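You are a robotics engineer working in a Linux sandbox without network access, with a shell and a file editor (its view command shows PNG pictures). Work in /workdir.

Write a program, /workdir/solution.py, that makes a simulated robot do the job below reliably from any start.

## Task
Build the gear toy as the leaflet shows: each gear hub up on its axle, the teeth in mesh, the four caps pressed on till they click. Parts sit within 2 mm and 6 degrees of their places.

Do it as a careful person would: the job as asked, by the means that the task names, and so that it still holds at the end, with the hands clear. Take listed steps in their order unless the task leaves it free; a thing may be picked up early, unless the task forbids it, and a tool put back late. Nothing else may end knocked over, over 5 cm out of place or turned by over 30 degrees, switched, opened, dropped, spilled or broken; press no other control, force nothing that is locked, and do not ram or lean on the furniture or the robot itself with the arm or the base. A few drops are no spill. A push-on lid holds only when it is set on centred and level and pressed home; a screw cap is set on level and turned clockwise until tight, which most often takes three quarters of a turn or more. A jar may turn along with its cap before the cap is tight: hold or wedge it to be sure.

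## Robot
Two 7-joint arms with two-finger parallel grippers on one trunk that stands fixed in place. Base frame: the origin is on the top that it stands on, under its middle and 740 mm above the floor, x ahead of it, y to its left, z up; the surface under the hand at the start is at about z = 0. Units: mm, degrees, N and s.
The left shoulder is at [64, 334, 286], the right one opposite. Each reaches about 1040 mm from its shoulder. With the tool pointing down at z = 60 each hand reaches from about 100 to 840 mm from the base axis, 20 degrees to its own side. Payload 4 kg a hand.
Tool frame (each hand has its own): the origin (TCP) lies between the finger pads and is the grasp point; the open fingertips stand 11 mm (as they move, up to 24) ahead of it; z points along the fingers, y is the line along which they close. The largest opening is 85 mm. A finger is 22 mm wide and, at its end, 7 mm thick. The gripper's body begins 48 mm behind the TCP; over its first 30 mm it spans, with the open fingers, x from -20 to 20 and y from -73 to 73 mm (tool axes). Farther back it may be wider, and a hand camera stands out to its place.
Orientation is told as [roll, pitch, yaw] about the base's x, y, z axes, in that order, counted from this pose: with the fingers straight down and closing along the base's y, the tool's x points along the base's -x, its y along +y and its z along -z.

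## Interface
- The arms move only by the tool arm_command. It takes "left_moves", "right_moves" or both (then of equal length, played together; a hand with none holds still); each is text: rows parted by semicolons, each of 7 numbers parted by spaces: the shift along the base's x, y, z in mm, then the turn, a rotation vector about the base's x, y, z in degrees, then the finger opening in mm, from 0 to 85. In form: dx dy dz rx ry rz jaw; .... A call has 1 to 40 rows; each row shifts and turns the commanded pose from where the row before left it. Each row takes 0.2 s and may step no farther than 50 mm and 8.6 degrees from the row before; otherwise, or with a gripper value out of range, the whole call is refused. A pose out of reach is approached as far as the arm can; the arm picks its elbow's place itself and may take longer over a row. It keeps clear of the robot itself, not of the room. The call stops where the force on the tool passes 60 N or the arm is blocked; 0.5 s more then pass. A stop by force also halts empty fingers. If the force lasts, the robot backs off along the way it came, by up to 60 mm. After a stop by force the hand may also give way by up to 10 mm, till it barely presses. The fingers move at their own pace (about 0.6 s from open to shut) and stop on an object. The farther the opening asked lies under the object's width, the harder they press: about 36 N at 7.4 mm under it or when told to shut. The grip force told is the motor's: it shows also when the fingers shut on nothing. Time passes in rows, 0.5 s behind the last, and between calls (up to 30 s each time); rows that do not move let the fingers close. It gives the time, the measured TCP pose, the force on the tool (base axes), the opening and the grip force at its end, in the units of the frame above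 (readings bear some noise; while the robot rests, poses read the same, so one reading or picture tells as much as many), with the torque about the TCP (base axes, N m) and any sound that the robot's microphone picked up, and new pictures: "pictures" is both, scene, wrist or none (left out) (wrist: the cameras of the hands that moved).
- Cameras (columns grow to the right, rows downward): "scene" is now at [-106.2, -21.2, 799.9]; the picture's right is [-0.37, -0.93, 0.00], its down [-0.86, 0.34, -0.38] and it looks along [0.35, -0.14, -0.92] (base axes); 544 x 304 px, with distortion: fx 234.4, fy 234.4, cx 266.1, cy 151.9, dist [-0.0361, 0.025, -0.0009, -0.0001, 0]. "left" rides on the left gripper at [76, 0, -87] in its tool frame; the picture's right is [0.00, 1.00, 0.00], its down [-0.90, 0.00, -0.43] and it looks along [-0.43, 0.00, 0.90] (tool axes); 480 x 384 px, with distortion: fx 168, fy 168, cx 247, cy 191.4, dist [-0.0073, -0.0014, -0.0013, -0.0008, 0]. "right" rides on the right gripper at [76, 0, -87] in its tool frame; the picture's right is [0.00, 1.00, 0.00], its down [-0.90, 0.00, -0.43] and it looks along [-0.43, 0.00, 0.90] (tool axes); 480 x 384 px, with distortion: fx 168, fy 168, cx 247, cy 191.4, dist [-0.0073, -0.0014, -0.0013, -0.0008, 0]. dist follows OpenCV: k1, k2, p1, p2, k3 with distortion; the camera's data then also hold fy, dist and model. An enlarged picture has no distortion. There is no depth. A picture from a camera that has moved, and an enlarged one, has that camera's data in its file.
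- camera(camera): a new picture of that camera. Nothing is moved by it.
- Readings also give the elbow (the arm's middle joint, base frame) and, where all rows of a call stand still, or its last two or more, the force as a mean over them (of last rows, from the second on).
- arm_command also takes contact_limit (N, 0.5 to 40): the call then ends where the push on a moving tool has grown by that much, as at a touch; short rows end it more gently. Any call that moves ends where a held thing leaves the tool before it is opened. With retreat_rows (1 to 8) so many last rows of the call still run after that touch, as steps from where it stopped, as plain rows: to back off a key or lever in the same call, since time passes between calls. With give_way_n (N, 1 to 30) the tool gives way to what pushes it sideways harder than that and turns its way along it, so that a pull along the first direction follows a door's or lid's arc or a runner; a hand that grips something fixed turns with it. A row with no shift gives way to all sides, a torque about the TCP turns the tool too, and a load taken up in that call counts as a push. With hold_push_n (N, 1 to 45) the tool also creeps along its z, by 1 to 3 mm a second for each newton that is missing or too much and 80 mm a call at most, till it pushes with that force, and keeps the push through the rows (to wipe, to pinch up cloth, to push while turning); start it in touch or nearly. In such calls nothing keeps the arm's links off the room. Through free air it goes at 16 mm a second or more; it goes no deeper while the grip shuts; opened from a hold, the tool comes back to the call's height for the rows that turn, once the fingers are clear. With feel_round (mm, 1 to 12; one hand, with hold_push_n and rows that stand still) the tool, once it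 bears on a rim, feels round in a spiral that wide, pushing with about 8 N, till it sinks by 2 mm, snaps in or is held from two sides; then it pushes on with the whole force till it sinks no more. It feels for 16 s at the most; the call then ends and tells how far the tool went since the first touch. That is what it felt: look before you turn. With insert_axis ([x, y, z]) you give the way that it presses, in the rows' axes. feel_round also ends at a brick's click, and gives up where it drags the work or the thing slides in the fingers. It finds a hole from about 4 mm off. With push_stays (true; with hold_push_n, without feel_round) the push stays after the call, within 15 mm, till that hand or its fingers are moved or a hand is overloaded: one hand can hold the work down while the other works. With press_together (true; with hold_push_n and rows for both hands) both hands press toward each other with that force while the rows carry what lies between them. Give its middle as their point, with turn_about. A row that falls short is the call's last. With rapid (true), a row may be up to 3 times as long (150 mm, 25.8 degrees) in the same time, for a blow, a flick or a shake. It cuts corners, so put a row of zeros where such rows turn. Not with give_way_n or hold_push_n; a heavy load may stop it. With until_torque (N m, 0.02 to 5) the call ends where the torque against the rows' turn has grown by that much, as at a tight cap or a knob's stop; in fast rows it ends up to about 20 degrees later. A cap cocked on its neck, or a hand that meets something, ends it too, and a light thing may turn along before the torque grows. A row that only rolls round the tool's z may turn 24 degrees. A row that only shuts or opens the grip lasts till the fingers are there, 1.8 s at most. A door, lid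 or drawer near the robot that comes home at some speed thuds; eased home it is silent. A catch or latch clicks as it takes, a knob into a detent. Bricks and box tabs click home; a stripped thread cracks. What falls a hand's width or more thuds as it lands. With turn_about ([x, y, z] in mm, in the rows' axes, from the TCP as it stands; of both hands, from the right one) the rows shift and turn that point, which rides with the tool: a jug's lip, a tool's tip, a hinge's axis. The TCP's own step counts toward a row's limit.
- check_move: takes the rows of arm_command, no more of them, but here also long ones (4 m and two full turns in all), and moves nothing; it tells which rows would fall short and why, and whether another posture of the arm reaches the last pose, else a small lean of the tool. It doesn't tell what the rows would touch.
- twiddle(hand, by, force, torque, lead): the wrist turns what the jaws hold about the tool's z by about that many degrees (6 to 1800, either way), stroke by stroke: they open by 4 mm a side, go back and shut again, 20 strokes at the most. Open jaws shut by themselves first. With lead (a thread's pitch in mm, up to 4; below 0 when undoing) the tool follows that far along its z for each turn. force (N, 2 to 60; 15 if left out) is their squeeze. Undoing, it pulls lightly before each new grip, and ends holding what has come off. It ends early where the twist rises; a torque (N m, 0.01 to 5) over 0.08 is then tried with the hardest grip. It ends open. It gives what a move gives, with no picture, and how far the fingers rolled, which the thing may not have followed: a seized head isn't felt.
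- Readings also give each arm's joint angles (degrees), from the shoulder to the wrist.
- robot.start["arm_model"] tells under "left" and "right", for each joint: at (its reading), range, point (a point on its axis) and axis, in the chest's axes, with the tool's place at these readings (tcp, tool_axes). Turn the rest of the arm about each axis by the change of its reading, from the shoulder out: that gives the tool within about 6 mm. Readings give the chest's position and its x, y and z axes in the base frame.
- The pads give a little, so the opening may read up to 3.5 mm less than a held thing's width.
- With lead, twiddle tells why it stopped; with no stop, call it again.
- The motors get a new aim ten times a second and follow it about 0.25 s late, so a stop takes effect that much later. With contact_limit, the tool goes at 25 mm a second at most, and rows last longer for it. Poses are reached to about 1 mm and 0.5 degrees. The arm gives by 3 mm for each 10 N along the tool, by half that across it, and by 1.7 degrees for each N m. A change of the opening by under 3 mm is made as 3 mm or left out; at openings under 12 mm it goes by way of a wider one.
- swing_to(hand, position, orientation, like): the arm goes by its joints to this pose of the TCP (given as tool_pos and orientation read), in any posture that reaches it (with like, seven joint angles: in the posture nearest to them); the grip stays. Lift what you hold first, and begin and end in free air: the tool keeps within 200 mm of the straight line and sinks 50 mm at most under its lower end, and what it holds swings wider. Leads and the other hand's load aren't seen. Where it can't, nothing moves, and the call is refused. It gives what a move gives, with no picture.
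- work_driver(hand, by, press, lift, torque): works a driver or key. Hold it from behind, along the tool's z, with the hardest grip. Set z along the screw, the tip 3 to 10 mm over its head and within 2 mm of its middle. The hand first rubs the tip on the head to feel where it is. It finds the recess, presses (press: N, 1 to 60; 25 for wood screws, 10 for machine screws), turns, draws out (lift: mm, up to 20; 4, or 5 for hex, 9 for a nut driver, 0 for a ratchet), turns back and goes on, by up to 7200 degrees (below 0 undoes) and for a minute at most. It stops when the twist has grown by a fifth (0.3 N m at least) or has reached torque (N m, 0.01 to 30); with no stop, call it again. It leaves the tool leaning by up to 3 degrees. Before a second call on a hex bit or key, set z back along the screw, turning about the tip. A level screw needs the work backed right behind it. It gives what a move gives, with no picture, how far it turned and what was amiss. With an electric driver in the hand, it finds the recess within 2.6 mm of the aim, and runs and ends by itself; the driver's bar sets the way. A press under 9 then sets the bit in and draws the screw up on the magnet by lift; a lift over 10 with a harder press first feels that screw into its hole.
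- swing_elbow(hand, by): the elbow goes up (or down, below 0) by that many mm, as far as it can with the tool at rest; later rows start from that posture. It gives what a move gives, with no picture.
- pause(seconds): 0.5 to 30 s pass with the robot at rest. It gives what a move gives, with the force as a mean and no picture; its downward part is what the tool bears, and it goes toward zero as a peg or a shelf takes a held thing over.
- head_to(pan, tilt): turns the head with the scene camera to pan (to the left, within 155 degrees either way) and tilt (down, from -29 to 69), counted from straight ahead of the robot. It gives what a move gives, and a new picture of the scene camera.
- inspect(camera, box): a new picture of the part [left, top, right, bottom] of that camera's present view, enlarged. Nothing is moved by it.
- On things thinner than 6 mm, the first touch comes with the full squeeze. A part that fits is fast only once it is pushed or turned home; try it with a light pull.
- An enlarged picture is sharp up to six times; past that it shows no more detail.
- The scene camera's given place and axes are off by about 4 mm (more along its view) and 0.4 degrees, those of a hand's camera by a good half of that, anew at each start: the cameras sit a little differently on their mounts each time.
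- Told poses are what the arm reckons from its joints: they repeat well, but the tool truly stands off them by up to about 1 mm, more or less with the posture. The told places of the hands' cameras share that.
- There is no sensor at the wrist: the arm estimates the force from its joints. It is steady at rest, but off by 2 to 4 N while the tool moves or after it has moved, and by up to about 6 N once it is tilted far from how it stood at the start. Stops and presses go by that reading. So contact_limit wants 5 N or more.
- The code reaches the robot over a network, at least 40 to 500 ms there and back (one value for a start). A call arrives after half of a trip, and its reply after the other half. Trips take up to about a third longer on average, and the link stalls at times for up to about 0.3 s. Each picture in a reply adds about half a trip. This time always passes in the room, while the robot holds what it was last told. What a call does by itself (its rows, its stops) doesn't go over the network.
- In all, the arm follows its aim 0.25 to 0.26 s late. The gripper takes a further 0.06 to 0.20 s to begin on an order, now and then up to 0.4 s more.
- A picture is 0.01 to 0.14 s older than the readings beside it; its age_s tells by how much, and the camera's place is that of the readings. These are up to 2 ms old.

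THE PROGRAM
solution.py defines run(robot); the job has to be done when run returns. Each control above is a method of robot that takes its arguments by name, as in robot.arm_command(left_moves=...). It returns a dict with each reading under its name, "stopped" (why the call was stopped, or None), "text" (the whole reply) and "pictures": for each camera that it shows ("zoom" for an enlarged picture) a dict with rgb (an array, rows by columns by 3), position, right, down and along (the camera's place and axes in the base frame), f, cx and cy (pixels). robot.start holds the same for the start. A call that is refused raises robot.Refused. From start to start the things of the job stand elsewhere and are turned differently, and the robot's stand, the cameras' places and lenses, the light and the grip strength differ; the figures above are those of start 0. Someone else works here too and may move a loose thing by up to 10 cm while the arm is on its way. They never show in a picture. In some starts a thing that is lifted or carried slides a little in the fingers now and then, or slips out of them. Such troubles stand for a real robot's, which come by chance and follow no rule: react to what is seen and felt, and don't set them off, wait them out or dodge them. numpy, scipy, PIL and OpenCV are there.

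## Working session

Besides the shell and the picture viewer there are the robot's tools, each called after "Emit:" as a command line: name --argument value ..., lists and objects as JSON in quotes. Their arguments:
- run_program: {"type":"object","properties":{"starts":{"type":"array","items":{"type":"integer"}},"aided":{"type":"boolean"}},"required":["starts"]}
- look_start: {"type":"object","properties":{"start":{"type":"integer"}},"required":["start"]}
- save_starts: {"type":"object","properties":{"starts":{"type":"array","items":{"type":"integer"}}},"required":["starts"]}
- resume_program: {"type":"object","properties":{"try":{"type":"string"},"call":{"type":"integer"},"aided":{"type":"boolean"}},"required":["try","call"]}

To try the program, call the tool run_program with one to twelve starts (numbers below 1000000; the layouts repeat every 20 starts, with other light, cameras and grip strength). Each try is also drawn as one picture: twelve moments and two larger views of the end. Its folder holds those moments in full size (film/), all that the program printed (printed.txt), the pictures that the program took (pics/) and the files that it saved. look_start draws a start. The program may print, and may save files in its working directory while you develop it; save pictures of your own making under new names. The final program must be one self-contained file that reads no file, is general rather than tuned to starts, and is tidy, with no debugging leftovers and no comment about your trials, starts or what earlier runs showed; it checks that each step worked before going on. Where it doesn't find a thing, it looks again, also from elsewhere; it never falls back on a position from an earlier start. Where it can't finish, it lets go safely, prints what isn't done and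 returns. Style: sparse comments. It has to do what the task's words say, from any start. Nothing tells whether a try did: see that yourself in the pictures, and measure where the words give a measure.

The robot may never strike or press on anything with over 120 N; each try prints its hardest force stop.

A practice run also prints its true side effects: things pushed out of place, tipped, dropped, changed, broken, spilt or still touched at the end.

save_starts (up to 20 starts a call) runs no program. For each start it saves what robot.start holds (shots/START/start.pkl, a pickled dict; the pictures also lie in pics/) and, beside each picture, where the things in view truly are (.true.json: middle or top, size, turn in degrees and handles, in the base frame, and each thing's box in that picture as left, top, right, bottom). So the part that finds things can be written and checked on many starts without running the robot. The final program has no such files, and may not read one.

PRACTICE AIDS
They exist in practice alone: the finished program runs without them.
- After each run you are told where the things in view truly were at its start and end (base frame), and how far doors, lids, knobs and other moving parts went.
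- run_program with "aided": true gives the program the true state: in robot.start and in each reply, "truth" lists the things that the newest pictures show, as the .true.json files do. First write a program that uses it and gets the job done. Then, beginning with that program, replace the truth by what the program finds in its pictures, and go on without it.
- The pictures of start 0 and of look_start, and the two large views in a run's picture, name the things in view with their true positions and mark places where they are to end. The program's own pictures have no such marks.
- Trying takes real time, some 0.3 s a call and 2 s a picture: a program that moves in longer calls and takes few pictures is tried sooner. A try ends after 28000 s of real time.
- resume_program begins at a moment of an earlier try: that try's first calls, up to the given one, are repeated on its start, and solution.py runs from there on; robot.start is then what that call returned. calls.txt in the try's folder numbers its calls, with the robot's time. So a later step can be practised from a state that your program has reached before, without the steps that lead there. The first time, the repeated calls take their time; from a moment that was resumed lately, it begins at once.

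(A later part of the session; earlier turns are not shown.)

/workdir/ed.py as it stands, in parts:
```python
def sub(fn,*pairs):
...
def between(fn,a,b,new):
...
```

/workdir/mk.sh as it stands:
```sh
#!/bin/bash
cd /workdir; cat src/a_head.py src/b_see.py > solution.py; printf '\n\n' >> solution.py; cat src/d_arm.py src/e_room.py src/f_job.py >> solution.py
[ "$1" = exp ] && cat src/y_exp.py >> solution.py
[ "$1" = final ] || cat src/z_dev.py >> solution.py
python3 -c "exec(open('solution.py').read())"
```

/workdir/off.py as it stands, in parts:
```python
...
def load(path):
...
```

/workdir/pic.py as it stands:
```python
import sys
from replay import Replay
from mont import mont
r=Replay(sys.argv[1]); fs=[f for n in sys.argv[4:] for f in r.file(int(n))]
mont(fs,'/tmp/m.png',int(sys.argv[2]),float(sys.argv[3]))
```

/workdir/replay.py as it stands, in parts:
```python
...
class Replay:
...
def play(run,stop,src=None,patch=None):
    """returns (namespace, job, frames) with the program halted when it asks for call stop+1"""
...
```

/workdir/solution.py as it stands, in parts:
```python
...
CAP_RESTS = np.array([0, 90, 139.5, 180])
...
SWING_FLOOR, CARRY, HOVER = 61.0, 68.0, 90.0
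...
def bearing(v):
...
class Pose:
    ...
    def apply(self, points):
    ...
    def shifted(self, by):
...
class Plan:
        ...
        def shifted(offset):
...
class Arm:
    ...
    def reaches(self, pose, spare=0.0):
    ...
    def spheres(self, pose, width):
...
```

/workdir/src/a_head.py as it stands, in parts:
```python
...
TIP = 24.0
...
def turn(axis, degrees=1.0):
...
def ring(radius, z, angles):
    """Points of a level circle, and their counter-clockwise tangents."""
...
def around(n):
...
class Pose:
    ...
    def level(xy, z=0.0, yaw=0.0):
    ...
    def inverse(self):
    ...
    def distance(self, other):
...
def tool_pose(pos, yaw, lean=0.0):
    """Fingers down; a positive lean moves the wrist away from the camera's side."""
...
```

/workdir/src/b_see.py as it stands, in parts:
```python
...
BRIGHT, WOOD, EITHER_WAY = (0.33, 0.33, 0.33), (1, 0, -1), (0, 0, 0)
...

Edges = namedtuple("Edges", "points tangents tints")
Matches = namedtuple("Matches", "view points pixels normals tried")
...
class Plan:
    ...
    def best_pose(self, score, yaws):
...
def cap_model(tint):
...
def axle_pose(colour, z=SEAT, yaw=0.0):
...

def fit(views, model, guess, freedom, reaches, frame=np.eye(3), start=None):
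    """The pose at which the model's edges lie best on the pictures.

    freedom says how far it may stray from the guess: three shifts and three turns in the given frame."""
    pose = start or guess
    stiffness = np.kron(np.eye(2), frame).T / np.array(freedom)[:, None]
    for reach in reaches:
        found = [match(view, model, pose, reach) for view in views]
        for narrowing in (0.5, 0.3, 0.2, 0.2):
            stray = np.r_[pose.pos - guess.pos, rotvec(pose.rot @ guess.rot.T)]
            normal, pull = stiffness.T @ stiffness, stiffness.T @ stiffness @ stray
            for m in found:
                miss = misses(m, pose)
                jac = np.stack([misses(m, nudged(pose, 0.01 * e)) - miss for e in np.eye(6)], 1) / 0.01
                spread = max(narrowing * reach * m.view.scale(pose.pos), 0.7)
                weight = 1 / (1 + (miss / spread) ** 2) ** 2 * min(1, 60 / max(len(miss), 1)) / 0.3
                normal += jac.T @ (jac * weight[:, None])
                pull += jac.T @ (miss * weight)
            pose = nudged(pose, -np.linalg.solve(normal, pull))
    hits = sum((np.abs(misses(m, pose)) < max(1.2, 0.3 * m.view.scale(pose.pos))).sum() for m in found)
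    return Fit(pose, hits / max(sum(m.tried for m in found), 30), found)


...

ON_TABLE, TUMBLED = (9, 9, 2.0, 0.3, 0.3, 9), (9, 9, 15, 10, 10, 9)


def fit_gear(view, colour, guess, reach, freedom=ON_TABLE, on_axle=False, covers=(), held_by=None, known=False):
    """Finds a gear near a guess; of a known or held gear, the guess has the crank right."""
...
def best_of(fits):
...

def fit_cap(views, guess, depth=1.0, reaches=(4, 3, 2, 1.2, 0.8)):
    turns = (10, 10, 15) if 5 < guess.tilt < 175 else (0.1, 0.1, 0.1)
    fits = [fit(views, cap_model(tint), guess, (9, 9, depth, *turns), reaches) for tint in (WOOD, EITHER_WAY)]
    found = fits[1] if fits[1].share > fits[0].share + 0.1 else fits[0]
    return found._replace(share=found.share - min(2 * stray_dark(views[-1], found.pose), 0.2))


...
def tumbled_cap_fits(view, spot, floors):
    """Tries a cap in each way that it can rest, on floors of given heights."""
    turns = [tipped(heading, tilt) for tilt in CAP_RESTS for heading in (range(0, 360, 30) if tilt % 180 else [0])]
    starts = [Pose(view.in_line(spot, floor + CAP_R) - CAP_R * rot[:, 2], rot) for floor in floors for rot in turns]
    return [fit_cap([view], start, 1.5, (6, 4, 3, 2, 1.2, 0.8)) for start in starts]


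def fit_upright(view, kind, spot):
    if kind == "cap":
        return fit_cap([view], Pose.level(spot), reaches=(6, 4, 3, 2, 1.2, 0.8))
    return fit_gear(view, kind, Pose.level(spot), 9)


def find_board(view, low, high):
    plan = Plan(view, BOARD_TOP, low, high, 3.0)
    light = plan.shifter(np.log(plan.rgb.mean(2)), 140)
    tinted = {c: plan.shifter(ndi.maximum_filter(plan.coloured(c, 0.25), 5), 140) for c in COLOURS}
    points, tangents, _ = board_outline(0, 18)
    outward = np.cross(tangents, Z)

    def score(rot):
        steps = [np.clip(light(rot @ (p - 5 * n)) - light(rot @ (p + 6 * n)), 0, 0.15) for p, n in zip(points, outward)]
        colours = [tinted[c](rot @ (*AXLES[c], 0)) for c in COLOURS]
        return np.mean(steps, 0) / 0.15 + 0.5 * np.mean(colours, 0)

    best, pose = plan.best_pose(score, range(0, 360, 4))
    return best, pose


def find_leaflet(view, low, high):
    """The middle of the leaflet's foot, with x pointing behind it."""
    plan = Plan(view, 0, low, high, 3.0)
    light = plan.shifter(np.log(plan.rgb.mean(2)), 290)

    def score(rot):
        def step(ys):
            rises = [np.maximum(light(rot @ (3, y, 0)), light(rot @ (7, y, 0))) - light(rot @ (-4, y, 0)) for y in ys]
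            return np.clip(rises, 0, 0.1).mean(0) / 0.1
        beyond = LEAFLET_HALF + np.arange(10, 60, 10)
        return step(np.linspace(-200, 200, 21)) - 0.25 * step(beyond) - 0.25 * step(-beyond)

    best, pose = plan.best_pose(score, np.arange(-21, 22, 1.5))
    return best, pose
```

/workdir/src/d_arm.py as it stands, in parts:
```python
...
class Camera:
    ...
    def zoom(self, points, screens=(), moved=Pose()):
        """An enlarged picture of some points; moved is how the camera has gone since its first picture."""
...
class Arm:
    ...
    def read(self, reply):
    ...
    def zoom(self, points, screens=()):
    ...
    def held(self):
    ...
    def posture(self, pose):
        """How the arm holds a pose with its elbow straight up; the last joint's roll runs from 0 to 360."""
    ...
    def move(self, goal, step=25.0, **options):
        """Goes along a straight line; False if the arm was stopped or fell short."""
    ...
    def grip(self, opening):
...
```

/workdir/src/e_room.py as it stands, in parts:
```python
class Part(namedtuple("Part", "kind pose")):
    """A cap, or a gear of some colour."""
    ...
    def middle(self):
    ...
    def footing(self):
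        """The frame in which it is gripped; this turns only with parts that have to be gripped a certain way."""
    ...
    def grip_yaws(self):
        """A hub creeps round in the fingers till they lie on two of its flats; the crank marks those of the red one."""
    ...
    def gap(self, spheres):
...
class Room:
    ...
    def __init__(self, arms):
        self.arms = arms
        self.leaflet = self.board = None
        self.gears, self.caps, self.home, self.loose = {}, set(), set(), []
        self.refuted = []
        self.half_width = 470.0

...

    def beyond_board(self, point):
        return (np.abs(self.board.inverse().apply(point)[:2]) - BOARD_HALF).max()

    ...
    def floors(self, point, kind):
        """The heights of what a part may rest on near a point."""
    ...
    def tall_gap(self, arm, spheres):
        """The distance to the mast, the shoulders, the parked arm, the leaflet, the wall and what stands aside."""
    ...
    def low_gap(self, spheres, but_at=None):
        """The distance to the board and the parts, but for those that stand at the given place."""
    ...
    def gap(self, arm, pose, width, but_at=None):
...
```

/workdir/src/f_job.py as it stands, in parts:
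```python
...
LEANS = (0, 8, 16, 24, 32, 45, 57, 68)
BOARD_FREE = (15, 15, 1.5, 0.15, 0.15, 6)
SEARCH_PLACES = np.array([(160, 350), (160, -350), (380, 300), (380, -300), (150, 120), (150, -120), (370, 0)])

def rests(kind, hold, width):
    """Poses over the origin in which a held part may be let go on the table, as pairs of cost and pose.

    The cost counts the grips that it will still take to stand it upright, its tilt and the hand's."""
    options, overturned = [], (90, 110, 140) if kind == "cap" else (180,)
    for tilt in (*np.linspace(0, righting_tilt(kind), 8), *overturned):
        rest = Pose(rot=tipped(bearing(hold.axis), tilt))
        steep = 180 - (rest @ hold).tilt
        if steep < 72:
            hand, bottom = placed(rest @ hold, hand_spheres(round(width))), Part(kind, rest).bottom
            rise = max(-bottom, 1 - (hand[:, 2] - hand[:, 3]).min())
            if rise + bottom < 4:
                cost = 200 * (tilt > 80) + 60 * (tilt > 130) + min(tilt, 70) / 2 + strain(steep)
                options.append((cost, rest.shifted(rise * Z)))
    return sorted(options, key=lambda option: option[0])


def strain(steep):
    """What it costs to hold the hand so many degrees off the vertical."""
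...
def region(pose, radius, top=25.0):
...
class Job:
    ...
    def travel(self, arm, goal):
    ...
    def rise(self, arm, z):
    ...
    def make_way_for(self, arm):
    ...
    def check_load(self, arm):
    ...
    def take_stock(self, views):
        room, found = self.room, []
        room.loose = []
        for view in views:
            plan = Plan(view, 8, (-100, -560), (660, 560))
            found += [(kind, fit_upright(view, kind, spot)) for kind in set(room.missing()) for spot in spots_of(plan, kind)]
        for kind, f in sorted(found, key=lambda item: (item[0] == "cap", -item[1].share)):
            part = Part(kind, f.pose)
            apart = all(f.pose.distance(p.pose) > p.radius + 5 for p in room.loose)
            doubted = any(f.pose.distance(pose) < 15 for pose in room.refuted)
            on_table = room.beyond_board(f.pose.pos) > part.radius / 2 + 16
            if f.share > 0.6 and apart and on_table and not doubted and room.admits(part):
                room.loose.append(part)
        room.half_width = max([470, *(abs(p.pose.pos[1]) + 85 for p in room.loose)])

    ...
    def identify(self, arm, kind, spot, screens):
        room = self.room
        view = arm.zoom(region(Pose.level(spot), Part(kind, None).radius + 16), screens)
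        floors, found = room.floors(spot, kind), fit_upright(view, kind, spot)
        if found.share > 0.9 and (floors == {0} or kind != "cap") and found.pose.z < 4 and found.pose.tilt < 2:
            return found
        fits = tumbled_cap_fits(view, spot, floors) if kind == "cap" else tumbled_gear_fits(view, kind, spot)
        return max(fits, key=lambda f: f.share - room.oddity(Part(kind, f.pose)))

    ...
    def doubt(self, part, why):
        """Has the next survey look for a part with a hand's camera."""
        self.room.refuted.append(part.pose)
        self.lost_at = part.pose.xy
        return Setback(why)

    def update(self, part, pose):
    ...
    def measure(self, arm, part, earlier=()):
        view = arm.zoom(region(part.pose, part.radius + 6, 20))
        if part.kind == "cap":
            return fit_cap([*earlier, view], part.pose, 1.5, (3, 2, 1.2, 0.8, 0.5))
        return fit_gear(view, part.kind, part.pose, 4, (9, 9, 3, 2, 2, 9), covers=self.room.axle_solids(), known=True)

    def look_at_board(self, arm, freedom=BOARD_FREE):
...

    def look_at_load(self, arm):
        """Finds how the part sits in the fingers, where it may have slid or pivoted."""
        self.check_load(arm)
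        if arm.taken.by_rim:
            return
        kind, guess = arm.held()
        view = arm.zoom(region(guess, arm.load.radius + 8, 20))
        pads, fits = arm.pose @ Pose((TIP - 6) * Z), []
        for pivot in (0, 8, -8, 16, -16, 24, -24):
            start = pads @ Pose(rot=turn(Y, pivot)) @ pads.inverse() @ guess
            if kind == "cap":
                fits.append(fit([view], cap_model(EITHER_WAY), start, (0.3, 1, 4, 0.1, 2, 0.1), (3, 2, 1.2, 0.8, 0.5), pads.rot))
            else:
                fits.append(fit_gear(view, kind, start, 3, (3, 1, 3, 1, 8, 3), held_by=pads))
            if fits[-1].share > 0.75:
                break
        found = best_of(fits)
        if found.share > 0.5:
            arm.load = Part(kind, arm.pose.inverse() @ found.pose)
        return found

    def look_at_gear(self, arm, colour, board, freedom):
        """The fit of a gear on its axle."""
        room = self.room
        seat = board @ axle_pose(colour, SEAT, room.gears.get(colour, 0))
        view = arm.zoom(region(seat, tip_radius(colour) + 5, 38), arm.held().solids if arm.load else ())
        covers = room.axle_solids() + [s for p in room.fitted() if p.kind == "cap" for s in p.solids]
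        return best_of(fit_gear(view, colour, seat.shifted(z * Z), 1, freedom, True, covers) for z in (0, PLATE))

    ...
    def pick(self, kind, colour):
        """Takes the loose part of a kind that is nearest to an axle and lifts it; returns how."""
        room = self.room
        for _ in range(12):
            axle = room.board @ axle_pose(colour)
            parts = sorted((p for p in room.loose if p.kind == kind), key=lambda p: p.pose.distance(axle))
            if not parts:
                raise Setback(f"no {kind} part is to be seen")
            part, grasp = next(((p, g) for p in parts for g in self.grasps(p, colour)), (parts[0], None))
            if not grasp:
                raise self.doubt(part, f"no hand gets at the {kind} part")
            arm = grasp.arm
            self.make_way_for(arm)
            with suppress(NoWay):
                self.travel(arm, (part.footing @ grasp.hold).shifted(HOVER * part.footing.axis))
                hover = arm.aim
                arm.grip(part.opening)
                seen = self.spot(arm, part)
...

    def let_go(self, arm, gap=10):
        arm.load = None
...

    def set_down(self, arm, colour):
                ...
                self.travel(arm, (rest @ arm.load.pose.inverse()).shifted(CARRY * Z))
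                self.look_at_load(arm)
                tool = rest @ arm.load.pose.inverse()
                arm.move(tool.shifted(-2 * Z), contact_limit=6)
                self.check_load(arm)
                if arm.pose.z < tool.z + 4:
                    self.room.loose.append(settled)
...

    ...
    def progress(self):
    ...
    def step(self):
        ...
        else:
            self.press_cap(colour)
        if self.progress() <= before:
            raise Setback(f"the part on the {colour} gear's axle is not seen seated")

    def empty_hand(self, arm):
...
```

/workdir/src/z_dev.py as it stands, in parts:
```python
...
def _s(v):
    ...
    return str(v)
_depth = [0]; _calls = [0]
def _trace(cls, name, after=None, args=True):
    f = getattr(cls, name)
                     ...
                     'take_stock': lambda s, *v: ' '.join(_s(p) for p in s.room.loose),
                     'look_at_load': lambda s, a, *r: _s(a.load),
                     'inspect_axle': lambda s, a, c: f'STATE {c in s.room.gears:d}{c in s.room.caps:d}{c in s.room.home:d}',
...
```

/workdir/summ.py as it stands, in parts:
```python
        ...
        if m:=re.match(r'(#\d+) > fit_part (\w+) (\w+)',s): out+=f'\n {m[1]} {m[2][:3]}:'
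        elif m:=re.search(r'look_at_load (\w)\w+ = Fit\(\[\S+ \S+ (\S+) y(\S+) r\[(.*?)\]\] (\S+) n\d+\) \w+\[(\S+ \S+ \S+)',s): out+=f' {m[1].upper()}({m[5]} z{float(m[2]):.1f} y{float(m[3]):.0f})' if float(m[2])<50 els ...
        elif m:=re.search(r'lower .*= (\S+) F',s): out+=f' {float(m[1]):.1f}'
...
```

View /tmp/m.png

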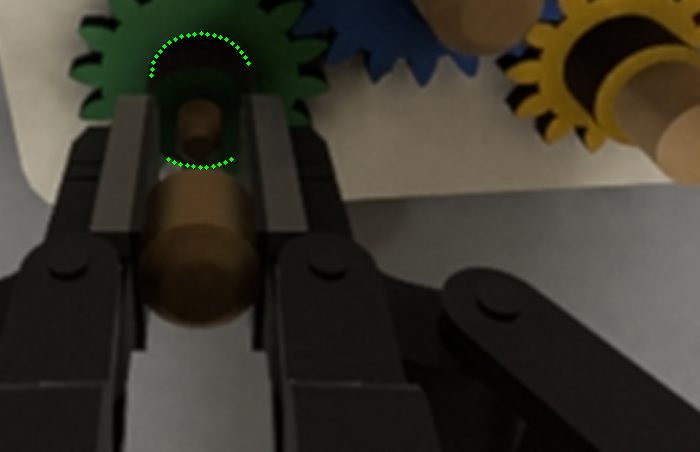

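```bash
cd /workdir && cp -r src src_v5 && python3 - <<'E'
from ed import *
f='src/f_job.py'
between(f,'    def look_at_load(self, arm):','    def look_at_gear(','''    def look_at_load(self, arm):
        """Finds how the part sits in the fingers, where it may have slid or pivoted; False if it is not seen."""
        self.check_load(arm)
        if arm.taken.by_rim:
            return True
        kind, guess = arm.held()
        view = arm.zoom(region(guess, arm.load.radius + 10, 20))
        pads, fits = arm.pose @ Pose((TIP - 6) * Z), []
        for slide, pivot in ((0, 0), (5, 0), (0, 8), (0, -8), (0, 16), (0, -16), (0, 24), (0, -24)):
            start = pads @ Pose(slide * Z, turn(Y, pivot)) @ pads.inverse() @ guess
            if kind == "cap":
                fits.append(fit([view], cap_model(EITHER_WAY), start, CAP_IN_HAND, CLOSE_UP, pads.rot))
            else:
                fits.append(fit_gear(view, kind, start, 3, GEAR_IN_HAND, held_by=pads))
            if fits[-1].share > 0.75:
                break
        found = best_of(fits)
        if found.share > 0.55:
            arm.load = Part(kind, arm.pose.inverse() @ found.pose)
        return found.share > 0.55

''')
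sub(f,('''                self.look_at_load(arm)
                tool = rest @ arm.load.pose.inverse()
''','''                leeway = 4 if self.look_at_load(arm) else 15
                tool = rest @ arm.load.pose.inverse()
'''),('if arm.pose.z < tool.z + 4:','if arm.pose.z < tool.z + leeway:'),
('''                self.look_at_load(arm)
                board = self.look_at_board(arm).pose
''','''                if not self.look_at_load(arm):
                    return None
                board = self.look_at_board(arm).pose
'''),
('''        if self.progress() <= before:
''','''        if self.progress() <= before:
            self.lost_at = (room.board @ axle_pose(colour)).xy
'''),
('1.5, (3, 2, 1.2, 0.8, 0.5))','1.5, CLOSE_UP)'),
('BOARD_FREE = (15, 15, 1.5, 0.15, 0.15, 6)\n',''),
('''            if rise + bottom < 4:
                cost = 200 * (tilt > 80) + 60 * (tilt > 130) + min(tilt, 70) / 2 + strain(steep)
''','''            fall = max(rise + bottom - 4, 0)
            if not (fall and tilt):
                cost = 200 * (tilt > 80) + 60 * (tilt > 130) + min(tilt, 70) / 2 + strain(steep) + 50 * fall
'''))
f='src/b_see.py'
sub(f,('ON_TABLE, TUMBLED = (9, 9, 2.0, 0.3, 0.3, 9), (9, 9, 15, 10, 10, 9)\n\n\n',''),
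('Edges = namedtuple','''# How far a fit may stray from its guess: three shifts and three turns.
BOARD_FREE = 15, 15, 1.5, 0.15, 0.15, 6
ON_TABLE, TUMBLED = (9, 9, 2.0, 0.3, 0.3, 9), (9, 9, 15, 10, 10, 9)
GEAR_IN_HAND, CAP_IN_HAND = (3, 1, 3, 1, 8, 3), (0.3, 1, 4, 0.1, 2, 0.1)

# How far a cap's edges are looked for, round by round.
ROUGH, CLOSE_UP = (6, 4, 3, 2, 1.2, 0.8), (3, 2, 1.2, 0.8, 0.5)

Edges = namedtuple'''),
('depth=1.0, reaches=(4, 3, 2, 1.2, 0.8))','depth, reaches)'),
('start, 1.5, (6, 4, 3, 2, 1.2, 0.8))','start, 1.5, ROUGH)'),
('Pose.level(spot), reaches=(6, 4, 3, 2, 1.2, 0.8))','Pose.level(spot), 1.0, ROUGH)'),
('''    """The pose at which the model's edges lie best on the pictures.

    freedom says how far it may stray from the guess: three shifts and three turns in the given frame."""
    pose = start or guess
''','''    """The pose at which the model's edges lie best on the pictures; the freedom counts in the given frame."""
    pose = guess
'''),(', frame=np.eye(3), start=None)',', frame=np.eye(3))'),
('''    best, pose = plan.best_pose(score, range(0, 360, 4))
    return best, pose''','''    return plan.best_pose(score, range(0, 360, 4))'''),
('''    best, pose = plan.best_pose(score, np.arange(-21, 22, 1.5))
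    return best, pose''','''    return plan.best_pose(score, np.arange(-21, 22, 1.5))'''))
sub('src/z_dev.py',("'look_at_load': lambda s, a, *r: _s(a.load),","'look_at_load': lambda s, a, *r: f'{_s(_last[0])} {_s(a.load)}',"),
("_depth = [0]; _calls = [0]\n","_depth = [0]; _calls = [0]; _last = [None]; _best = best_of\ndef best_of(fits):\n    _last[0] = _best(fits); return _last[0]\n"))
sub('summ.py',(r"look_at_load (\w)\w+ = Fit",r"look_at_load (\w)\w+ = (?:True |False )?Fit"))
E
grep -n "fit_cap(\|start=" src/*.py | cut -c1-160; ./mk.sh exp && cat src/y_exp.py | head -8
```

```text
src/b_see.py:407:def fit_cap(views, guess, depth, reaches):
src/b_see.py:431:    return [fit_cap([view], start, 1.5, ROUGH) for start in starts]
src/b_see.py:436:        return fit_cap([view], Pose.level(spot), 1.0, ROUGH)
src/f_job.py:214:            return fit_cap([*earlier, view], part.pose, 1.5, CLOSE_UP)


_rng = np.random.default_rng(); _drops = Counter(); _aim = Job.aim_at_axle
_PLAN = {'red': 1, 'yellow': 2, 'blue': 2, 'green': 2, 'cap': 2}
def _aim_at_axle(self, arm, colour):
    kind = arm.load.kind
    if _drops[kind, colour] >= _PLAN[kind]:
        return _aim(self, arm, colour)
```

```bash
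cd /workdir && sed -i "s/^_PLAN = .*/_PLAN = {'red': 1, 'yellow': 1, 'blue': 1, 'green': 1, 'cap': 1}/" src/y_exp.py && ./mk.sh exp
```

```text
(no output)
```

Emit:
run_program --starts '[1,7,9]' --aided true

```text
start 1: the program ran to its end; ended at 488 s after 277 calls; force stops 0; side effects: none; picture: runs/021_start1/film.png
truly, at the start (base frame, mm): gear board middle [291.0, 27.0, 26.0], turned -103.0 degrees; red gear middle [381.0, -167.0, 17.0], turned 22.0 degrees; yellow gear middle [152.0, -163.0, 10.0], turned 114.0 degrees; blue gear middle [250.0, 281.0, 10.0], turned -66.0 degrees; green gear middle [484.0, 185.0, 10.0], turned 75.0 degrees; axle cap middle [422.0, 142.0, 9.0], turned 1.0 degrees; axle cap middle [241.0, 185.0, 9.0], turned 128.0 degrees; axle cap middle [484.0, 39.0, 9.0], turned -177.0 degrees; axle cap middle [300.0, -187.0, 9.0], turned 88.0 degrees; leaflet middle [629.0, 50.0, 133.0], turned -90.0 degrees; top plate middle [375.0, 535.0, 24.0], turned -86.0 degrees
truly, at the end (base frame, mm): gear board middle [291.0, 27.0, 26.0], turned -103.0 degrees; red gear middle [298.0, 88.0, 39.0], turned -103.0 degrees; yellow gear middle [383.0, 72.0, 14.0], turned -39.0 degrees; blue gear middle [250.0, 281.0, 10.0], turned -66.0 degrees; green gear middle [484.0, 185.0, 10.0], turned 75.0 degrees; axle cap middle [422.0, 142.0, 9.0], turned 1.0 degrees; axle cap middle [241.0, 185.0, 9.0], turned 128.0 degrees; axle cap middle [484.0, 39.0, 9.0], turned -177.0 degrees; axle cap middle [300.0, -187.0, 9.0], turned 88.0 degrees; lantern rib middle [410.0, 673.0, 75.0], turned -90.0 degrees; lantern rib middle [365.0, 673.0, 75.0], turned -90.0 degrees; lantern rib middle [320.0, 673.0, 75.0],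 turned -90.0 degrees; top plate middle [375.0, 535.0, 24.0], turned -86.0 degrees; white base middle [311.0, -825.0, 18.0], turned -92.0 degrees; leaflet middle [629.0, 850.0, 133.0], turned -90.0 degrees
Setback: the red part is not in the fingers
Setback: the yellow part is not in the fingers
Setback: no hand gets at the yellow part
Setback: no hand gets at the yellow part
Setback: no hand gets at the yellow part
Setback: no hand gets at the yellow part
Setback: no hand gets at the yellow part
Setback: no hand gets at the yellow part
Setback: no hand gets at the yellow part
Not done: the yellow gear, the blue gear, the green gear, the red gear's cap, the yellow gear's cap, the blue gear's cap, the green gear's cap
calls 277 time 488.4 cpu 65

start 7: the program ran to its end; ended at 1725 s after 1080 calls; force stops 0; side effects: none; picture: runs/021_start7/film.png
truly, at the start (base frame, mm): gear board middle [366.0, 103.0, 26.0], turned -91.0 degrees; red gear middle [229.0, -46.0, 17.0], turned 178.0 degrees; yellow gear middle [492.0, -161.0, 10.0], turned -145.0 degrees; blue gear middle [235.0, 173.0, 10.0], turned 94.0 degrees; green gear middle [336.0, 309.0, 10.0], turned -170.0 degrees; axle cap middle [384.0, 443.0, 9.0], turned 85.0 degrees; axle cap middle [229.0, 294.0, 9.0], turned -78.0 degrees; axle cap middle [488.0, 156.0, 9.0], turned 114.0 degrees; axle cap middle [330.0, -205.0, 9.0], turned -91.0 degrees; leaflet middle [629.0, 100.0, 133.0], turned -90.0 degrees; top plate middle [375.0, 585.0, 24.0], turned -86.0 degrees
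truly, at the end (base frame, mm): gear board middle [368.0, 104.0, 26.0], turned -91.0 degrees; red gear middle [363.0, 164.0, 39.0], turned -91.0 degrees; yellow gear middle [390.0, 119.0, 32.0], turned 105.0 degrees; blue gear middle [362.0, 80.0, 32.0], turned -133.0 degrees; green gear middle [387.0, 34.0, 32.0], turned -32.0 degrees; axle cap middle [362.0, 80.0, 52.0], turned -26.0 degrees; axle cap middle [363.0, 164.0, 52.0], turned -65.0 degrees; axle cap middle [390.0, 119.0, 52.0], turned 3.0 degrees; lantern rib middle [410.0, 723.0, 75.0], turned -90.0 degrees; lantern rib middle [365.0, 723.0, 75.0], turned -90.0 degrees; top plate middle [375.0, 585.0, 24.0], turned -86.0 degrees; white base middle [311.0, -775.0, 18.0], turned -92.0 degrees; white base middle [219.0, -775.0, 18.0], turned -88.0 degrees
Setback: the red part is not in the fingers
Setback: the yellow part is not in the fingers
Setback: the blue part is not in the fingers
Setback: the green part is not in the fingers
Setback: the cap part is not in the fingers
Setback: the cap part is not in the fingers
Setback: the cap part is not in the fingers
Setback: the cap part is not to be had
Setback: the cap part is not to be had
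Setback: the cap part is not to be had
Setback: the cap part is not to be had
Setback: the cap part is not in the fingers
The toy is built.
calls 1080 time 1724.8 cpu 230

start 9: the program ran to its end; ended at 1380 s after 764 calls; force stops 0; side effects: none; picture: runs/021_start9/film.png
truly, at the start (base frame, mm): gear board middle [201.0, 61.0, 26.0], turned 32.0 degrees; red gear middle [441.0, -173.0, 17.0], turned -116.0 degrees; yellow gear middle [311.0, -125.0, 10.0], turned -117.0 degrees; blue gear middle [495.0, 345.0, 10.0], turned 104.0 degrees; green gear middle [465.0, 59.0, 10.0], turned -84.0 degrees; axle cap middle [432.0, 231.0, 9.0], turned -171.0 degrees; axle cap middle [392.0, 126.0, 9.0], turned -15.0 degrees; axle cap middle [350.0, -213.0, 9.0], turned -100.0 degrees; axle cap middle [182.0, -133.0, 9.0], turned -114.0 degrees; leaflet middle [631.0, 65.0, 133.0], turned -91.0 degrees; top plate middle [375.0, 535.0, 24.0], turned -86.0 degrees
truly, at the end (base frame, mm): gear board middle [200.0, 61.0, 26.0], turned 32.0 degrees; red gear middle [152.0, 23.0, 39.0], turned 32.0 degrees; yellow gear middle [175.0, 71.0, 32.0], turned -158.0 degrees; blue gear middle [224.0, 69.0, 32.0], turned -162.0 degrees; green gear middle [249.0, 116.0, 32.0], turned 70.0 degrees; axle cap middle [224.0, 69.0, 52.0], turned 153.0 degrees; axle cap middle [175.0, 71.0, 52.0], turned 154.0 degrees; axle cap middle [248.0, 116.0, 52.0], turned -37.0 degrees; axle cap middle [152.0, 23.0, 52.0], turned 103.0 degrees; lantern rib middle [410.0, 673.0, 75.0], turned -90.0 degrees; lantern rib middle [365.0, 673.0, 75.0], turned -90.0 degrees; lantern rib middle [320.0, 673.0, 75.0], turned -90.0 degrees; top plate middle [375.0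, 535.0, 24.0], turned -86.0 degrees; white base middle [311.0, -825.0, 18.0], turned -92.0 degrees; leaflet middle [629.0, 850.0, 133.0], turned -90.0 degrees; lantern base middle [335.0, 850.0, 78.0], turned -90.0 degrees
Setback: the red part is not in the fingers
Setback: the yellow part is not in the fingers
Setback: the blue part is not in the fingers
Setback: the green part is not in the fingers
Setback: the cap part is not in the fingers
Setback: the cap part is not in the fingers
Setback: the cap part is not in the fingers
Setback: the cap part is not in the fingers
The toy is built.
calls 764 time 1380.2 cpu 112
```

```bash
cd /workdir && python3 summ.py runs/021* | cut -c1-700; grep -h TRUTH runs/021_start1/trace.txt | tail -1 | cut -c1-300
```

```text
== runs/021_start1
S
 #40 red: id0.99 c DROP[-72, 51] ! the red part is not in the fingers => z22.6 y-6 0.07 S id(1.00 z20.42 [-0.12 -0.24])
 #83 red: id(1.00 z20.75 [-0.13  0.11]) c L(1.00 -0.25 -0.01 32.46) 26.0 L(1.00 z47.9 y-103) 0.4 => z22.9 y-103 1.00
 #111 yel: id1.00 c DROP[-104, 84] THUD ! the yellow part is not in the fingers => z29.9 y-117 0.07 S id(1.00 z21.92 48.6)
 #152 yel: ! no hand gets at the yellow part => z28.8 y-111 0.04 S id(1.00 z21.91 48.6)
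 #174 yel: ! no hand gets at the yellow part => z27.0 y-117 0.07 S id(1.00 z21.93 48.6)
 #193 yel: ! no hand gets at the yellow part => z27.0 y-116 0.07 S id(1.00 z21.81 48.6)
 #214 yel: ! no hand gets at the yellow part => z28.2 y-112 0.04 S id(1.00 z21.93 48.6)
 #235 yel: ! no hand gets at the yellow part => z27.1 y-104 0.04 S id(1.00 z21.88 48.6)
 #256 yel: ! no hand gets at the yellow part => z26.5 y-115 0.08 S id(1.00 z21.77 48.6)
 #275 yel: ! no hand gets at the yellow part
== runs/021_start7
S
 #39 red: id1.00 c DROP[90, -32] ! the red part is not in the fingers => z30.6 y-14 0.03 S id(1.00 z21.29 [-0.23 -0.03])
 #78 red: id(1.00 z20.96 [-0.26  0.16]) c L(0.98 -0.36 -0.80 32.55) 30.1 30.2 29.9 25.0 L(0.97 z47.5 y-90) 0.2 => z22.7 y-90 1.00
 #119 yel: id1.00 c DROP[45, -65] ! the yellow part is not in the fingers => z28.3 y-78 0.05 S
 #154 yel: id1.00 c L(0.99 -0.09 -0.81 32.16) 24.1 L(1.00 z46.2 y-172) 0.1 => z22.6 y-89 1.00
 #185 blu: id1.00 c DROP[40, -22] ! the blue part is not in the fingers => z27.1 y-85 0.03 S id(1.00 z38.56 [ 25.86 -22.01])
 #227 blu: id(1.00 z38.76 [ 25.66 -22.04]) c DOWN L(0.99 -0.11 -0.58 33.42) id0.99 c L(0.96 0.48 -0.79 31.70) 25.0 L(0.96 z47.1 y133) 0.3 => z23.0 y-95 0.95
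 #280 gre: id0.97 c DROP[-3, -31] ! the green part is not in the fingers => z28.9 y-86 0.06 S id(1.00 z27.22 [ -8.71 -10.18])
 #317 gre: id(1.00 z26.92 [-8.43 -9.94]) c R(1.00 0.83 -0.34 32.28) 24.9 R(0.99 z47.2 y13) 0.3 => z22.6 y-100 1.00 cap 43.01 0.13
 #350 cap: id1.00 c DROP[-84, 75] ! the cap part is not in the fingers => z22.8 y-91 1.00 cap 47.69 0.15 S id(0.67 z7.35 [-20.62 -40.38])
 #393 cap: id0.98 c R(0.94 0.66 -0.25 26.36) 3.8 SNAP 0.0 => z22.9 y-91 1.00 cap 44.00 1.00
 #422 cap: id0.97 c DROP[-39, -76] ! the cap part is not in the fingers => z23.0 y-89 1.00 cap 50.21 0.33 S id0.94 id0.93
 #468 cap: id1.00 c L(0.97 0.23 -0.76 25.20) 3.0 SNAP 0.4 => z23.3 y-88 0.93 cap 44.04 0.95
 #495 cap: id1.00 c DROP[-40, -29] ! the cap part is not in the fingers => z22.7 y-95 1.00 cap 46.10 0.15 S
 #529 cap: id(1.00 z17.68 0.0) id0.92 id0.94 c R(0.97 0.33 -0.25 23.56) 11.5 11.6 11.7 11.7 11.6 R(0.97 0.34 -0.24 23.29) 11.8 11.9 11.9 11.9 11.7 DOWN R(1.00 0.30 -0.24 23.25) id(1.00 z17.86 0.0) id0.92 id(1.00 z17.69 0.0) id0.92 id(1.00 z17.48 0.0) id0.92 id(1.00 z17.82 0.0) id0.92 id(1.00 z17.69 0.0) id0.92 id(1.00 z18.00 0.0) id0.96 ! the cap part is not to be had => z22.6 y-95 1.00 cap 47.83 0.18 S
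 #690 cap: id(1.00 z17.40 0.0) id0.92 id(1.00 z17.87 0.0) id0.96 id(1.00 z17.77 0.0) id0.92 id(1.00 z17.48 0.0) id0.96 id(1.00 z17.71 0.0) id0.92 id(1.00 z17.89 0.0) id0.92 ! the cap part is not to be had => z23.4 y-95 0.98 cap 49.66 0.17 S
 #769 cap: id(1.00 z17.93 0.0) id0.92 id(1.00 z17.98 0.0) id0.92 id(1.00 z17.89 0.0) id0.96 id(1.00 z17.69 0.0) id0.92 id(1.00 z17.76 0.0) id0.92 id(1.00 z17.81 0.0) id0.92 ! the cap part is not to be had => z23.4 y-95 0.98 cap 49.64 0.17 S
 #845 cap: id(1.00 z17.94 0.0) id0.92 id(1.00 z17.39 0.1) id0.92 id(1.00 z17.70 0.0) id0.96 id(1.00 z17.52 0.0) id0.92 id(1.00 z17.69 0.0) id0.96 id(1.00 z17.56 0.0) id0.92 ! the cap part is not to be had => z23.5 y-95 0.98 cap 49.75 0.17 S
 #921 cap: id(1.00 z17.95 0.0) id(1.00 z17.89 0.1) c DOWN id(1.00 z8.67 [-22.19 -88.96]) c DOWN L(0.96 -6.18 -0.78 25.34) id0.98 c L(1.00 -0.15 -0.81 26.11) 4.0 SNAP -0.3 => z23.5 y-95 0.98 cap 44.41 1.00
 #999 cap: id1.00 c DROP[78, -78] ! the cap part is not in the fingers => z23.2 y-99 1.00 cap 49.49 0.18 S id1.00
 #1043 cap: id0.97 c L(0.95 -0.55 -0.82 26.27) 3.4 SNAP -0.1 => z23.2 y-99 0.96 cap 44.09 1.00
 CRANK => z22.9 y-90 1.00
== runs/021_start9
S
 #40 red: id1.00 c DROP[113, 28] ! the red part is not in the fingers => z27.3 y37 0.04 S id(1.00 z16.37 [-13.65  21.91])
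 #79 red: id(1.00 z16.59 [-13.57  21.61]) c L(0.99 -0.08 0.67 32.89) 25.2 L(1.00 z47.1 y32) 0.5 => z22.4 y31 1.00
 #109 yel: id1.00 c DROP[0, 48] ! the yellow part is not in the fingers => z25.7 y27 0.06 S id(1.00 z21.11 [-3.15 -2.04])
 #152 yel: id(1.00 z21.27 [-3.15 -2.03]) c L(0.99 -0.60 0.62 32.64) 25.4 L(0.99 z47.7 y-44) 4.6 L(1.00 z30.4 y-35) 0.7 => z22.5 y36 1.00
 #187 blu: id1.00 c DROP[12, -17] ! the blue part is not in the fingers => z31.3 y36 0.05 S id(1.00 z40.71 [ 37.29 -12.29])
 #225 blu: id(1.00 z40.77 [ 37.26 -11.67]) c DOWN L(1.00 -0.39 0.55 32.39) id1.00 c L(0.98 -0.78 0.61 31.51) 24.4 L(0.99 z46.7 y-86) 0.4 => z22.7 y27 0.99
 #278 gre: id1.00 c SLIP ! the green part is not in the fingers => z23.1 y26 0.05 S
 #308 gre: id1.00 c R(1.00 -0.18 0.30 36.77) 25.0 R(1.00 z46.8 y-178) 0.2 => z22.7 y25 1.00 cap 47.25 0.17
 #339 cap: id1.00 c DROP[62, -32] ! the cap part is not in the fingers => z22.7 y32 1.00 cap 46.17 0.18 S id(1.00 z19.74 [ 0.02 -0.04]) id1.00 id0.98
 #386 cap: id(1.00 z20.26 [-0.02  0.01]) c DOWN L(0.80 3.73 0.68 28.67) id1.00 c L(0.94 -0.49 0.68 25.89) 3.2 SNAP 0.0 => z22.5 y32 1.00 cap 43.90 1.00
 #434 cap: id1.00 c DROP[77, 34] ! the cap part is not in the fingers => z23.1 y36 1.00 cap 49.06 0.17 S
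 #468 cap: id(1.00 z17.57 0.0) id(1.00 z17.81 0.1) c DOWN id(1.00 z8.78 89.9) c DOWN L(0.94 -5.75 0.57 23.30) id(1.00 z8.57 [-86.05  17.15]) id(1.00 z8.99 [-81.33  37.4 ]) c DOWN L(0.82 -5.39 0.72 24.47) id1.00 c L(1.00 -0.14 0.82 26.51) 3.3 SNAP -2.5 => z22.9 y36 0.94 cap 43.77 0.95
 #576 cap: id1.00 c DROP[-10, -58] ! the cap part is not in the fingers => z23.2 y28 0.98 cap 49.76 0.15 S id(1.00 z20.44 [-0.04  0.  ]) id(0.38 z34.97 89.7)
 #618 cap: id(1.00 z20.24 [-0.02 -0.03]) c L(1.00 0.04 0.71 26.94) 3.8 SNAP -4.0 => z23.0 y27 0.99 cap 43.90 1.00
 #644 cap: id1.00 c DROP[-46, -12] ! the cap part is not in the fingers => z23.1 y25 1.00 cap 45.46 0.18 S
 #682 cap: id(1.00 z17.57 0.0) id(1.00 z17.89 0.0) c DOWN id(1.00 z9.03 [-54.45 -75.76]) c DOWN R(0.94 -5.03 0.37 24.29) id0.98 c R(1.00 0.18 0.07 25.63) 3.1 SNAP -0.9 => z23.0 y24 0.96 cap 44.16 1.00
 CRANK => z22.8 y32 1.00
   TRUTH gear board [291, 27, 26] t0; red gear [298, 88, 39] t0; yellow gear [383, 72, 14] t131; blue gear [250, 281, 10] t0; green gear [484, 185, 10] t0; axle cap [422, 142, 9] t0; axle cap [241, 185, 9] t0; axle cap [484, 39, 9] t0; axle cap [300, -187, 9] t0
```

```bash
cd /workdir && awk '/^ *#529 > fit_part/,/^ *#560/' runs/021_start7/trace.txt | grep -E "identify|measure|travel" | cut -c1-200 | sed 's/(arr,[a-z,]*)//' | head -12
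```

```text
   #529 > travel right [263.42 56.46 116.50 y56.3 r0.0] 
    #533 > identify right cap [261.92  56.96   8.  ]  = Fit([261.13 55.84 17.68 y180.0 r0.0] 1.00 n80)
   #534 > travel right [253.29 52.60 118.68 y-157.5 r32.0] 
    #538 > identify right cap [261.63  56.34   8.  ]  = Fit([261.70 56.40 3.47 y-0.0 r[0.01 0.01]] 0.92 n60)
   #539 > travel right [261.71 56.40 116.50 y67.5 r0.0] 
    #543 > identify right cap [260.21  52.9    8.  ]  = Fit([261.06 55.81 3.39 y0.0 r[ 0.04 -0.02]] 0.94 n60)
    #546 > measure right cap[261.06 55.81 3.39 y0.0 r[ 0.04 -0.02]] () = Fit([261.16 55.78 3.39 y0.0 r[ 0.04 -0.04]] 0.80 n60)
    #549 > measure right cap[261.16 55.78 3.39 y0.0 r[ 0.04 -0.04]] (view) = Fit([261.19 55.69 3.21 y-0.0 r[ 0.08 -0.09]] 0.79 n120)
   #552 > travel right [340.35 54.11 91.52 y51.2 r0.1] 
   #577 > travel right [340.53 54.26 91.56 y51.3 r0.3] 
   #601 > travel right [249.76 89.32 93.16 y51.4 r0.9] 
   #610 > travel right [403.88 -571.01 340.00 y-125.0 r0.0] 
```

```bash
cd /workdir && python3 pic.py runs/021_start7 3 0.8 534 539 544 547 550 555
```

```text
(no output)
```

View /tmp/m.png

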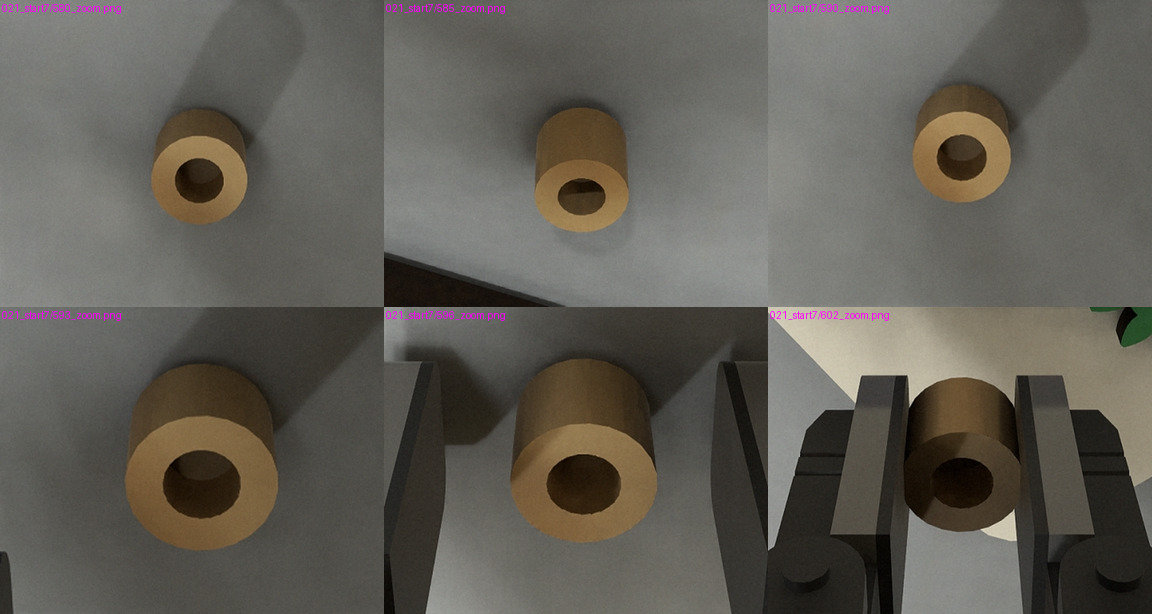

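```bash
cd /workdir && python3 - <<'E'
from ed import *
sub('src/e_room.py',('''        if part.kind == "cap":
            return min(np.abs(CAP_RESTS - part.pose.tilt).min() / 100, 0.15)
''','''        if part.kind == "cap":
            afloat = min(abs(part.bottom - z) for z in self.floors(part.middle, "cap"))
            return min(np.abs(CAP_RESTS - part.pose.tilt).min() / 100 + max(afloat - 1.5, 0) / 30, 0.15)
'''))
sub('src/f_job.py',('''        if found.share > 0.9 and (floors == {0} or kind != "cap") and found.pose.z < 4 and found.pose.tilt < 2:
            return found
''','''        plain = found.pose.z < 2 and floors == {0} if kind == "cap" else found.pose.z < 4 and found.pose.tilt < 2
        if plain and found.share > 0.9:
            return found
'''))
E
./mk.sh exp; grep -h "identify.*cap" runs/01[5-9]*/trace.txt runs/02*/trace.txt | sed 's/.*= Fit(\[//' | awk '$3<6 && $NF!="" && $(NF-1)>0.85 {printf "%.1f\n",$3}' | sort -n | uniq -c | tr '\n' ';'; echo
cat > t11.py <<'E'
from replay import *
g,job,fr=play('runs/021_start1',152,src='solution.py'); globals().update(g)
room=job.room
part=[p for p in room.loose if p.kind=='yellow'][0]
print(part.pose.pos,part.pose.tilt,bearing(part.pose.axis),part.middle,part.footing.pos,part.footing.yaw,room.board.inverse().apply(part.middle),room.board.yaw)
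base=part.footing
for arm in job.arms:
  for lean in LEANS:
    for yaw,sign in product(part.grip_yaws()[:2],(1,-1) if lean else (1,)):
        hold=part.hold(yaw,sign*lean); tool=base@hold
        reach=all(arm.reaches(tool.shifted(up * base.axis), 5) for up in (0, HOVER))
        sp=arm.spheres(tool,part.opening)
        ways=rests(part.kind, part.pose.inverse() @ tool, part.width)
        if reach: print(arm.side,yaw,sign*lean,'z',round((sp[:,2]-sp[:,3]).min(),1),'tall',round(room.tall_gap(arm,sp),1),'low',round(room.low_gap(sp,base.xy),1),[round(w[0]) for w in ways][:2])
E
python3 t11.py
```

```text
      1 -0.6;      1 -0.5;      4 -0.2;      6 -0.1;      3 -0.0;      2 0.0;      8 0.1;     16 0.2;     12 0.3;     11 0.4;     13 0.5;      7 0.6;      4 0.7;      4 0.8;      1 0.9;      1 1.1;      4 3.4;     10 3.5;      8 3.6;      3 3.7;      1 3.8;      1 4.7;      1 4.8;      1 4.9;      2 5.0;      7 5.1;      6 5.2;      8 5.3;      5 5.4;      3 5.5;      4 5.6;      2 5.7;      2 5.8;      1 5.9;
Setback: the red part is not in the fingers
Setback: the yellow part is not in the fingers
Setback: no hand gets at the yellow part
[385.24466721  64.60399367  21.92144123] 131.3726825249517 108.898282425355 [384.51550262  66.73391749  19.93857877] [384.51550262  66.73391749  19.93857877] 108.898282425355 [-59.90299257  83.29377142  19.93857877] -103.30276504806476
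left 0 0 z 15.3 tall 100.3 low -4.7 [316]
left 180 0 z 15.3 tall 100.3 low -4.7 [85, 114]
left 0 8 z 13.8 tall 100.9 low -6.2 [333]
left 0 -8 z 13.8 tall 99.8 low -5.4 [307]
left 180 8 z 13.8 tall 99.8 low -5.4 [111, 307]
left 180 -8 z 13.8 tall 100.9 low -6.2 [65, 86]
left 0 16 z 12.5 tall 101.6 low -7.5 [52, 355]
left 0 -16 z 12.5 tall 99.4 low -6.0 [303]
left 180 -16 z 12.5 tall 101.6 low -7.5 [52, 65]
left 0 24 z 11.3 tall 101.9 low -8.7 [45, 49]
left 0 -24 z 11.3 tall 97.3 low -6.5 [301]
left 180 -24 z 11.3 tall 101.9 low -8.7 [45, 49]
left 0 -32 z 10.2 tall 94.8 low -6.9 [299]
left 0 -45 z 8.9 tall 83.9 low -7.2 [296]
right 0 0 z 15.3 tall 100.3 low -4.7 [316]
right 180 0 z 15.3 tall 100.3 low -4.7 [85, 114]
right 0 8 z 13.8 tall 100.9 low -6.2 [333]
right 0 -8 z 13.8 tall 99.8 low -5.4 [307]
right 180 8 z 13.8 tall 99.8 low -5.4 [111, 307]
right 180 -8 z 13.8 tall 100.9 low -6.2 [65, 86]
right 0 16 z 12.5 tall 101.6 low -7.5 [52, 355]
right 0 -16 z 12.5 tall 99.4 low -6.0 [303]
right 180 16 z 12.5 tall 99.4 low -6.0 [303]
right 180 -16 z 12.5 tall 101.6 low -7.5 [52, 65]
right 0 24 z 11.3 tall 101.9 low -8.7 [45, 49]
right 0 -24 z 11.3 tall 97.3 low -6.5 [301]
right 180 24 z 11.3 tall 97.3 low -6.5 [301]
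right 180 -24 z 11.3 tall 101.9 low -8.7 [45, 49]
right 0 32 z 10.2 tall 101.9 low -9.8 [41, 42]
right 0 -32 z 10.2 tall 94.8 low -6.9 [299]
right 180 32 z 10.2 tall 94.8 low -6.9 [299]
right 180 -32 z 10.2 tall 101.9 low -9.8 [41, 42]
right 0 45 z 8.9 tall 101.4 low -11.1 [34, 37]
right 0 -45 z 8.9 tall 83.9 low -7.2 [296]
right 180 45 z 8.9 tall 87.8 low -7.2 [296]
right 180 -45 z 8.9 tall 101.4 low -11.1 [34, 37]
right 0 -57 z -15.8 tall 70.1 low -8.2 [297]
right 180 57 z 8.2 tall 79.1 low -8.2 [297]
right 0 -68 z -41.8 tall 58.9 low -9.4 [300]
right 180 68 z 8.0 tall 69.6 low -9.4 [300]
```

```bash
cd /workdir && python3 - <<'E'
from ed import *
f='src/f_job.py'
sub(f,('''            if not grasp:
                raise self.doubt(part, f"no hand gets at the {kind} part")
''','''            if not grasp:
                if room.doubts(part):
                    self.drag(part)
                raise self.doubt(part, f"no hand gets at the {kind} part")
'''),
('''            doubted = any(f.pose.distance(pose) < 15 for pose in room.refuted)
''',''),
('on_table and not doubted and','on_table and not room.doubts(part) and'),
('self.room.refuted.append(part.pose)','self.room.doubted.append(part.middle[:2])'),
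('''    def let_go(self''','''    def drag(self, part):
        """Draws a part that cannot be gripped toward open ground, with the shut fingers on its top."""
        room, points, options = self.room, np.vstack(part.solids), []
        top = points[points[:, 2] > points[:, 2].max() - 1].mean(0)
        for arm, shift in product(self.arms, ring(35, 0, around(12))[0]):
            bodies = np.array([[*(part.middle + share * shift), part.radius] for share in (0.5, 1)])
            openness = np.mean([min(room.tall_gap(arm, body), room.low_gap(body, part.middle[:2]), 40)
                                for body in bodies[:, None]])
            for yaw in range(0, 360, 30):
                tool = tool_pose(top + TIP * Z, yaw)
                way = [tool.shifted(by) for by in (HOVER * Z, 0, shift / 2, shift)]
                if all(arm.reaches(pose, 5) and room.gap(arm, pose, 0, part.middle[:2]) > 1 for pose in way):
                    options.append((openness - abs(arm.posture(tool).roll - 180) / 60, arm, tool, shift))
        if options:
            _, arm, tool, shift = max(options, key=lambda option: option[0])
            self.make_way_for(arm)
            self.travel(arm, tool.shifted(HOVER * Z))
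            arm.grip(0)
            arm.move(tool.shifted(-3 * Z), contact_limit=6)
            if arm.pose.z < tool.z + 3:
                arm.move(arm.aim.shifted(shift - Z), contact_limit=12)
            self.rise(arm, 110)

    def let_go(self'''))
sub('src/e_room.py',('self.refuted = []','self.doubted = []'),
('''    def beyond_board(''','''    def doubts(self, part):
        return any(np.linalg.norm(part.middle[:2] - xy) < 15 for xy in self.doubted)

    def beyond_board('''))
E
cat > src/x_res.py <<'E'


import sys as _sys; _sys.path.insert(0, '/workdir')
_run2 = run
def run(robot):
    from replay import Replay
    class Both:
        Refused = robot.Refused
        def __init__(s):
            s.rep = Replay('/workdir/runs/' + _RES[0]); s.rep.Refused = robot.Refused; s.start = s.rep.start
        def __getattr__(s, n):
            return getattr(s.rep if s.rep.n < _RES[1] else robot, n)
    _run2(Both())
E
cat > mk.sh <<'E'
#!/bin/bash
# mk.sh [final|exp|dev] [run call]
cd /workdir; cat src/a_head.py src/b_see.py > solution.py; printf '\n\n' >> solution.py; cat src/d_arm.py src/e_room.py src/f_job.py >> solution.py
[ "$1" = exp ] && cat src/y_exp.py >> solution.py
[ "$1" = final ] || cat src/z_dev.py >> solution.py
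[ -n "$2" ] && { echo "_RES = ('$2', $3)" >> solution.py; cat src/x_res.py >> solution.py; }
python3 -c "exec(open('solution.py').read())"
E
sed -i "s/^_PLAN = .*/_PLAN = {'red': 1, 'yellow': 1, 'blue': 0, 'green': 0, 'cap': 0}/" src/y_exp.py
sed -n 150,154p runs/021_start1/calls.txt; ./mk.sh exp 021_start1 152
```

```text
150 282.7 s arm_command
151 282.8 s inspect
152 283.0 s inspect
153 291.7 s swing_to
154 292.6 s swing_to
```

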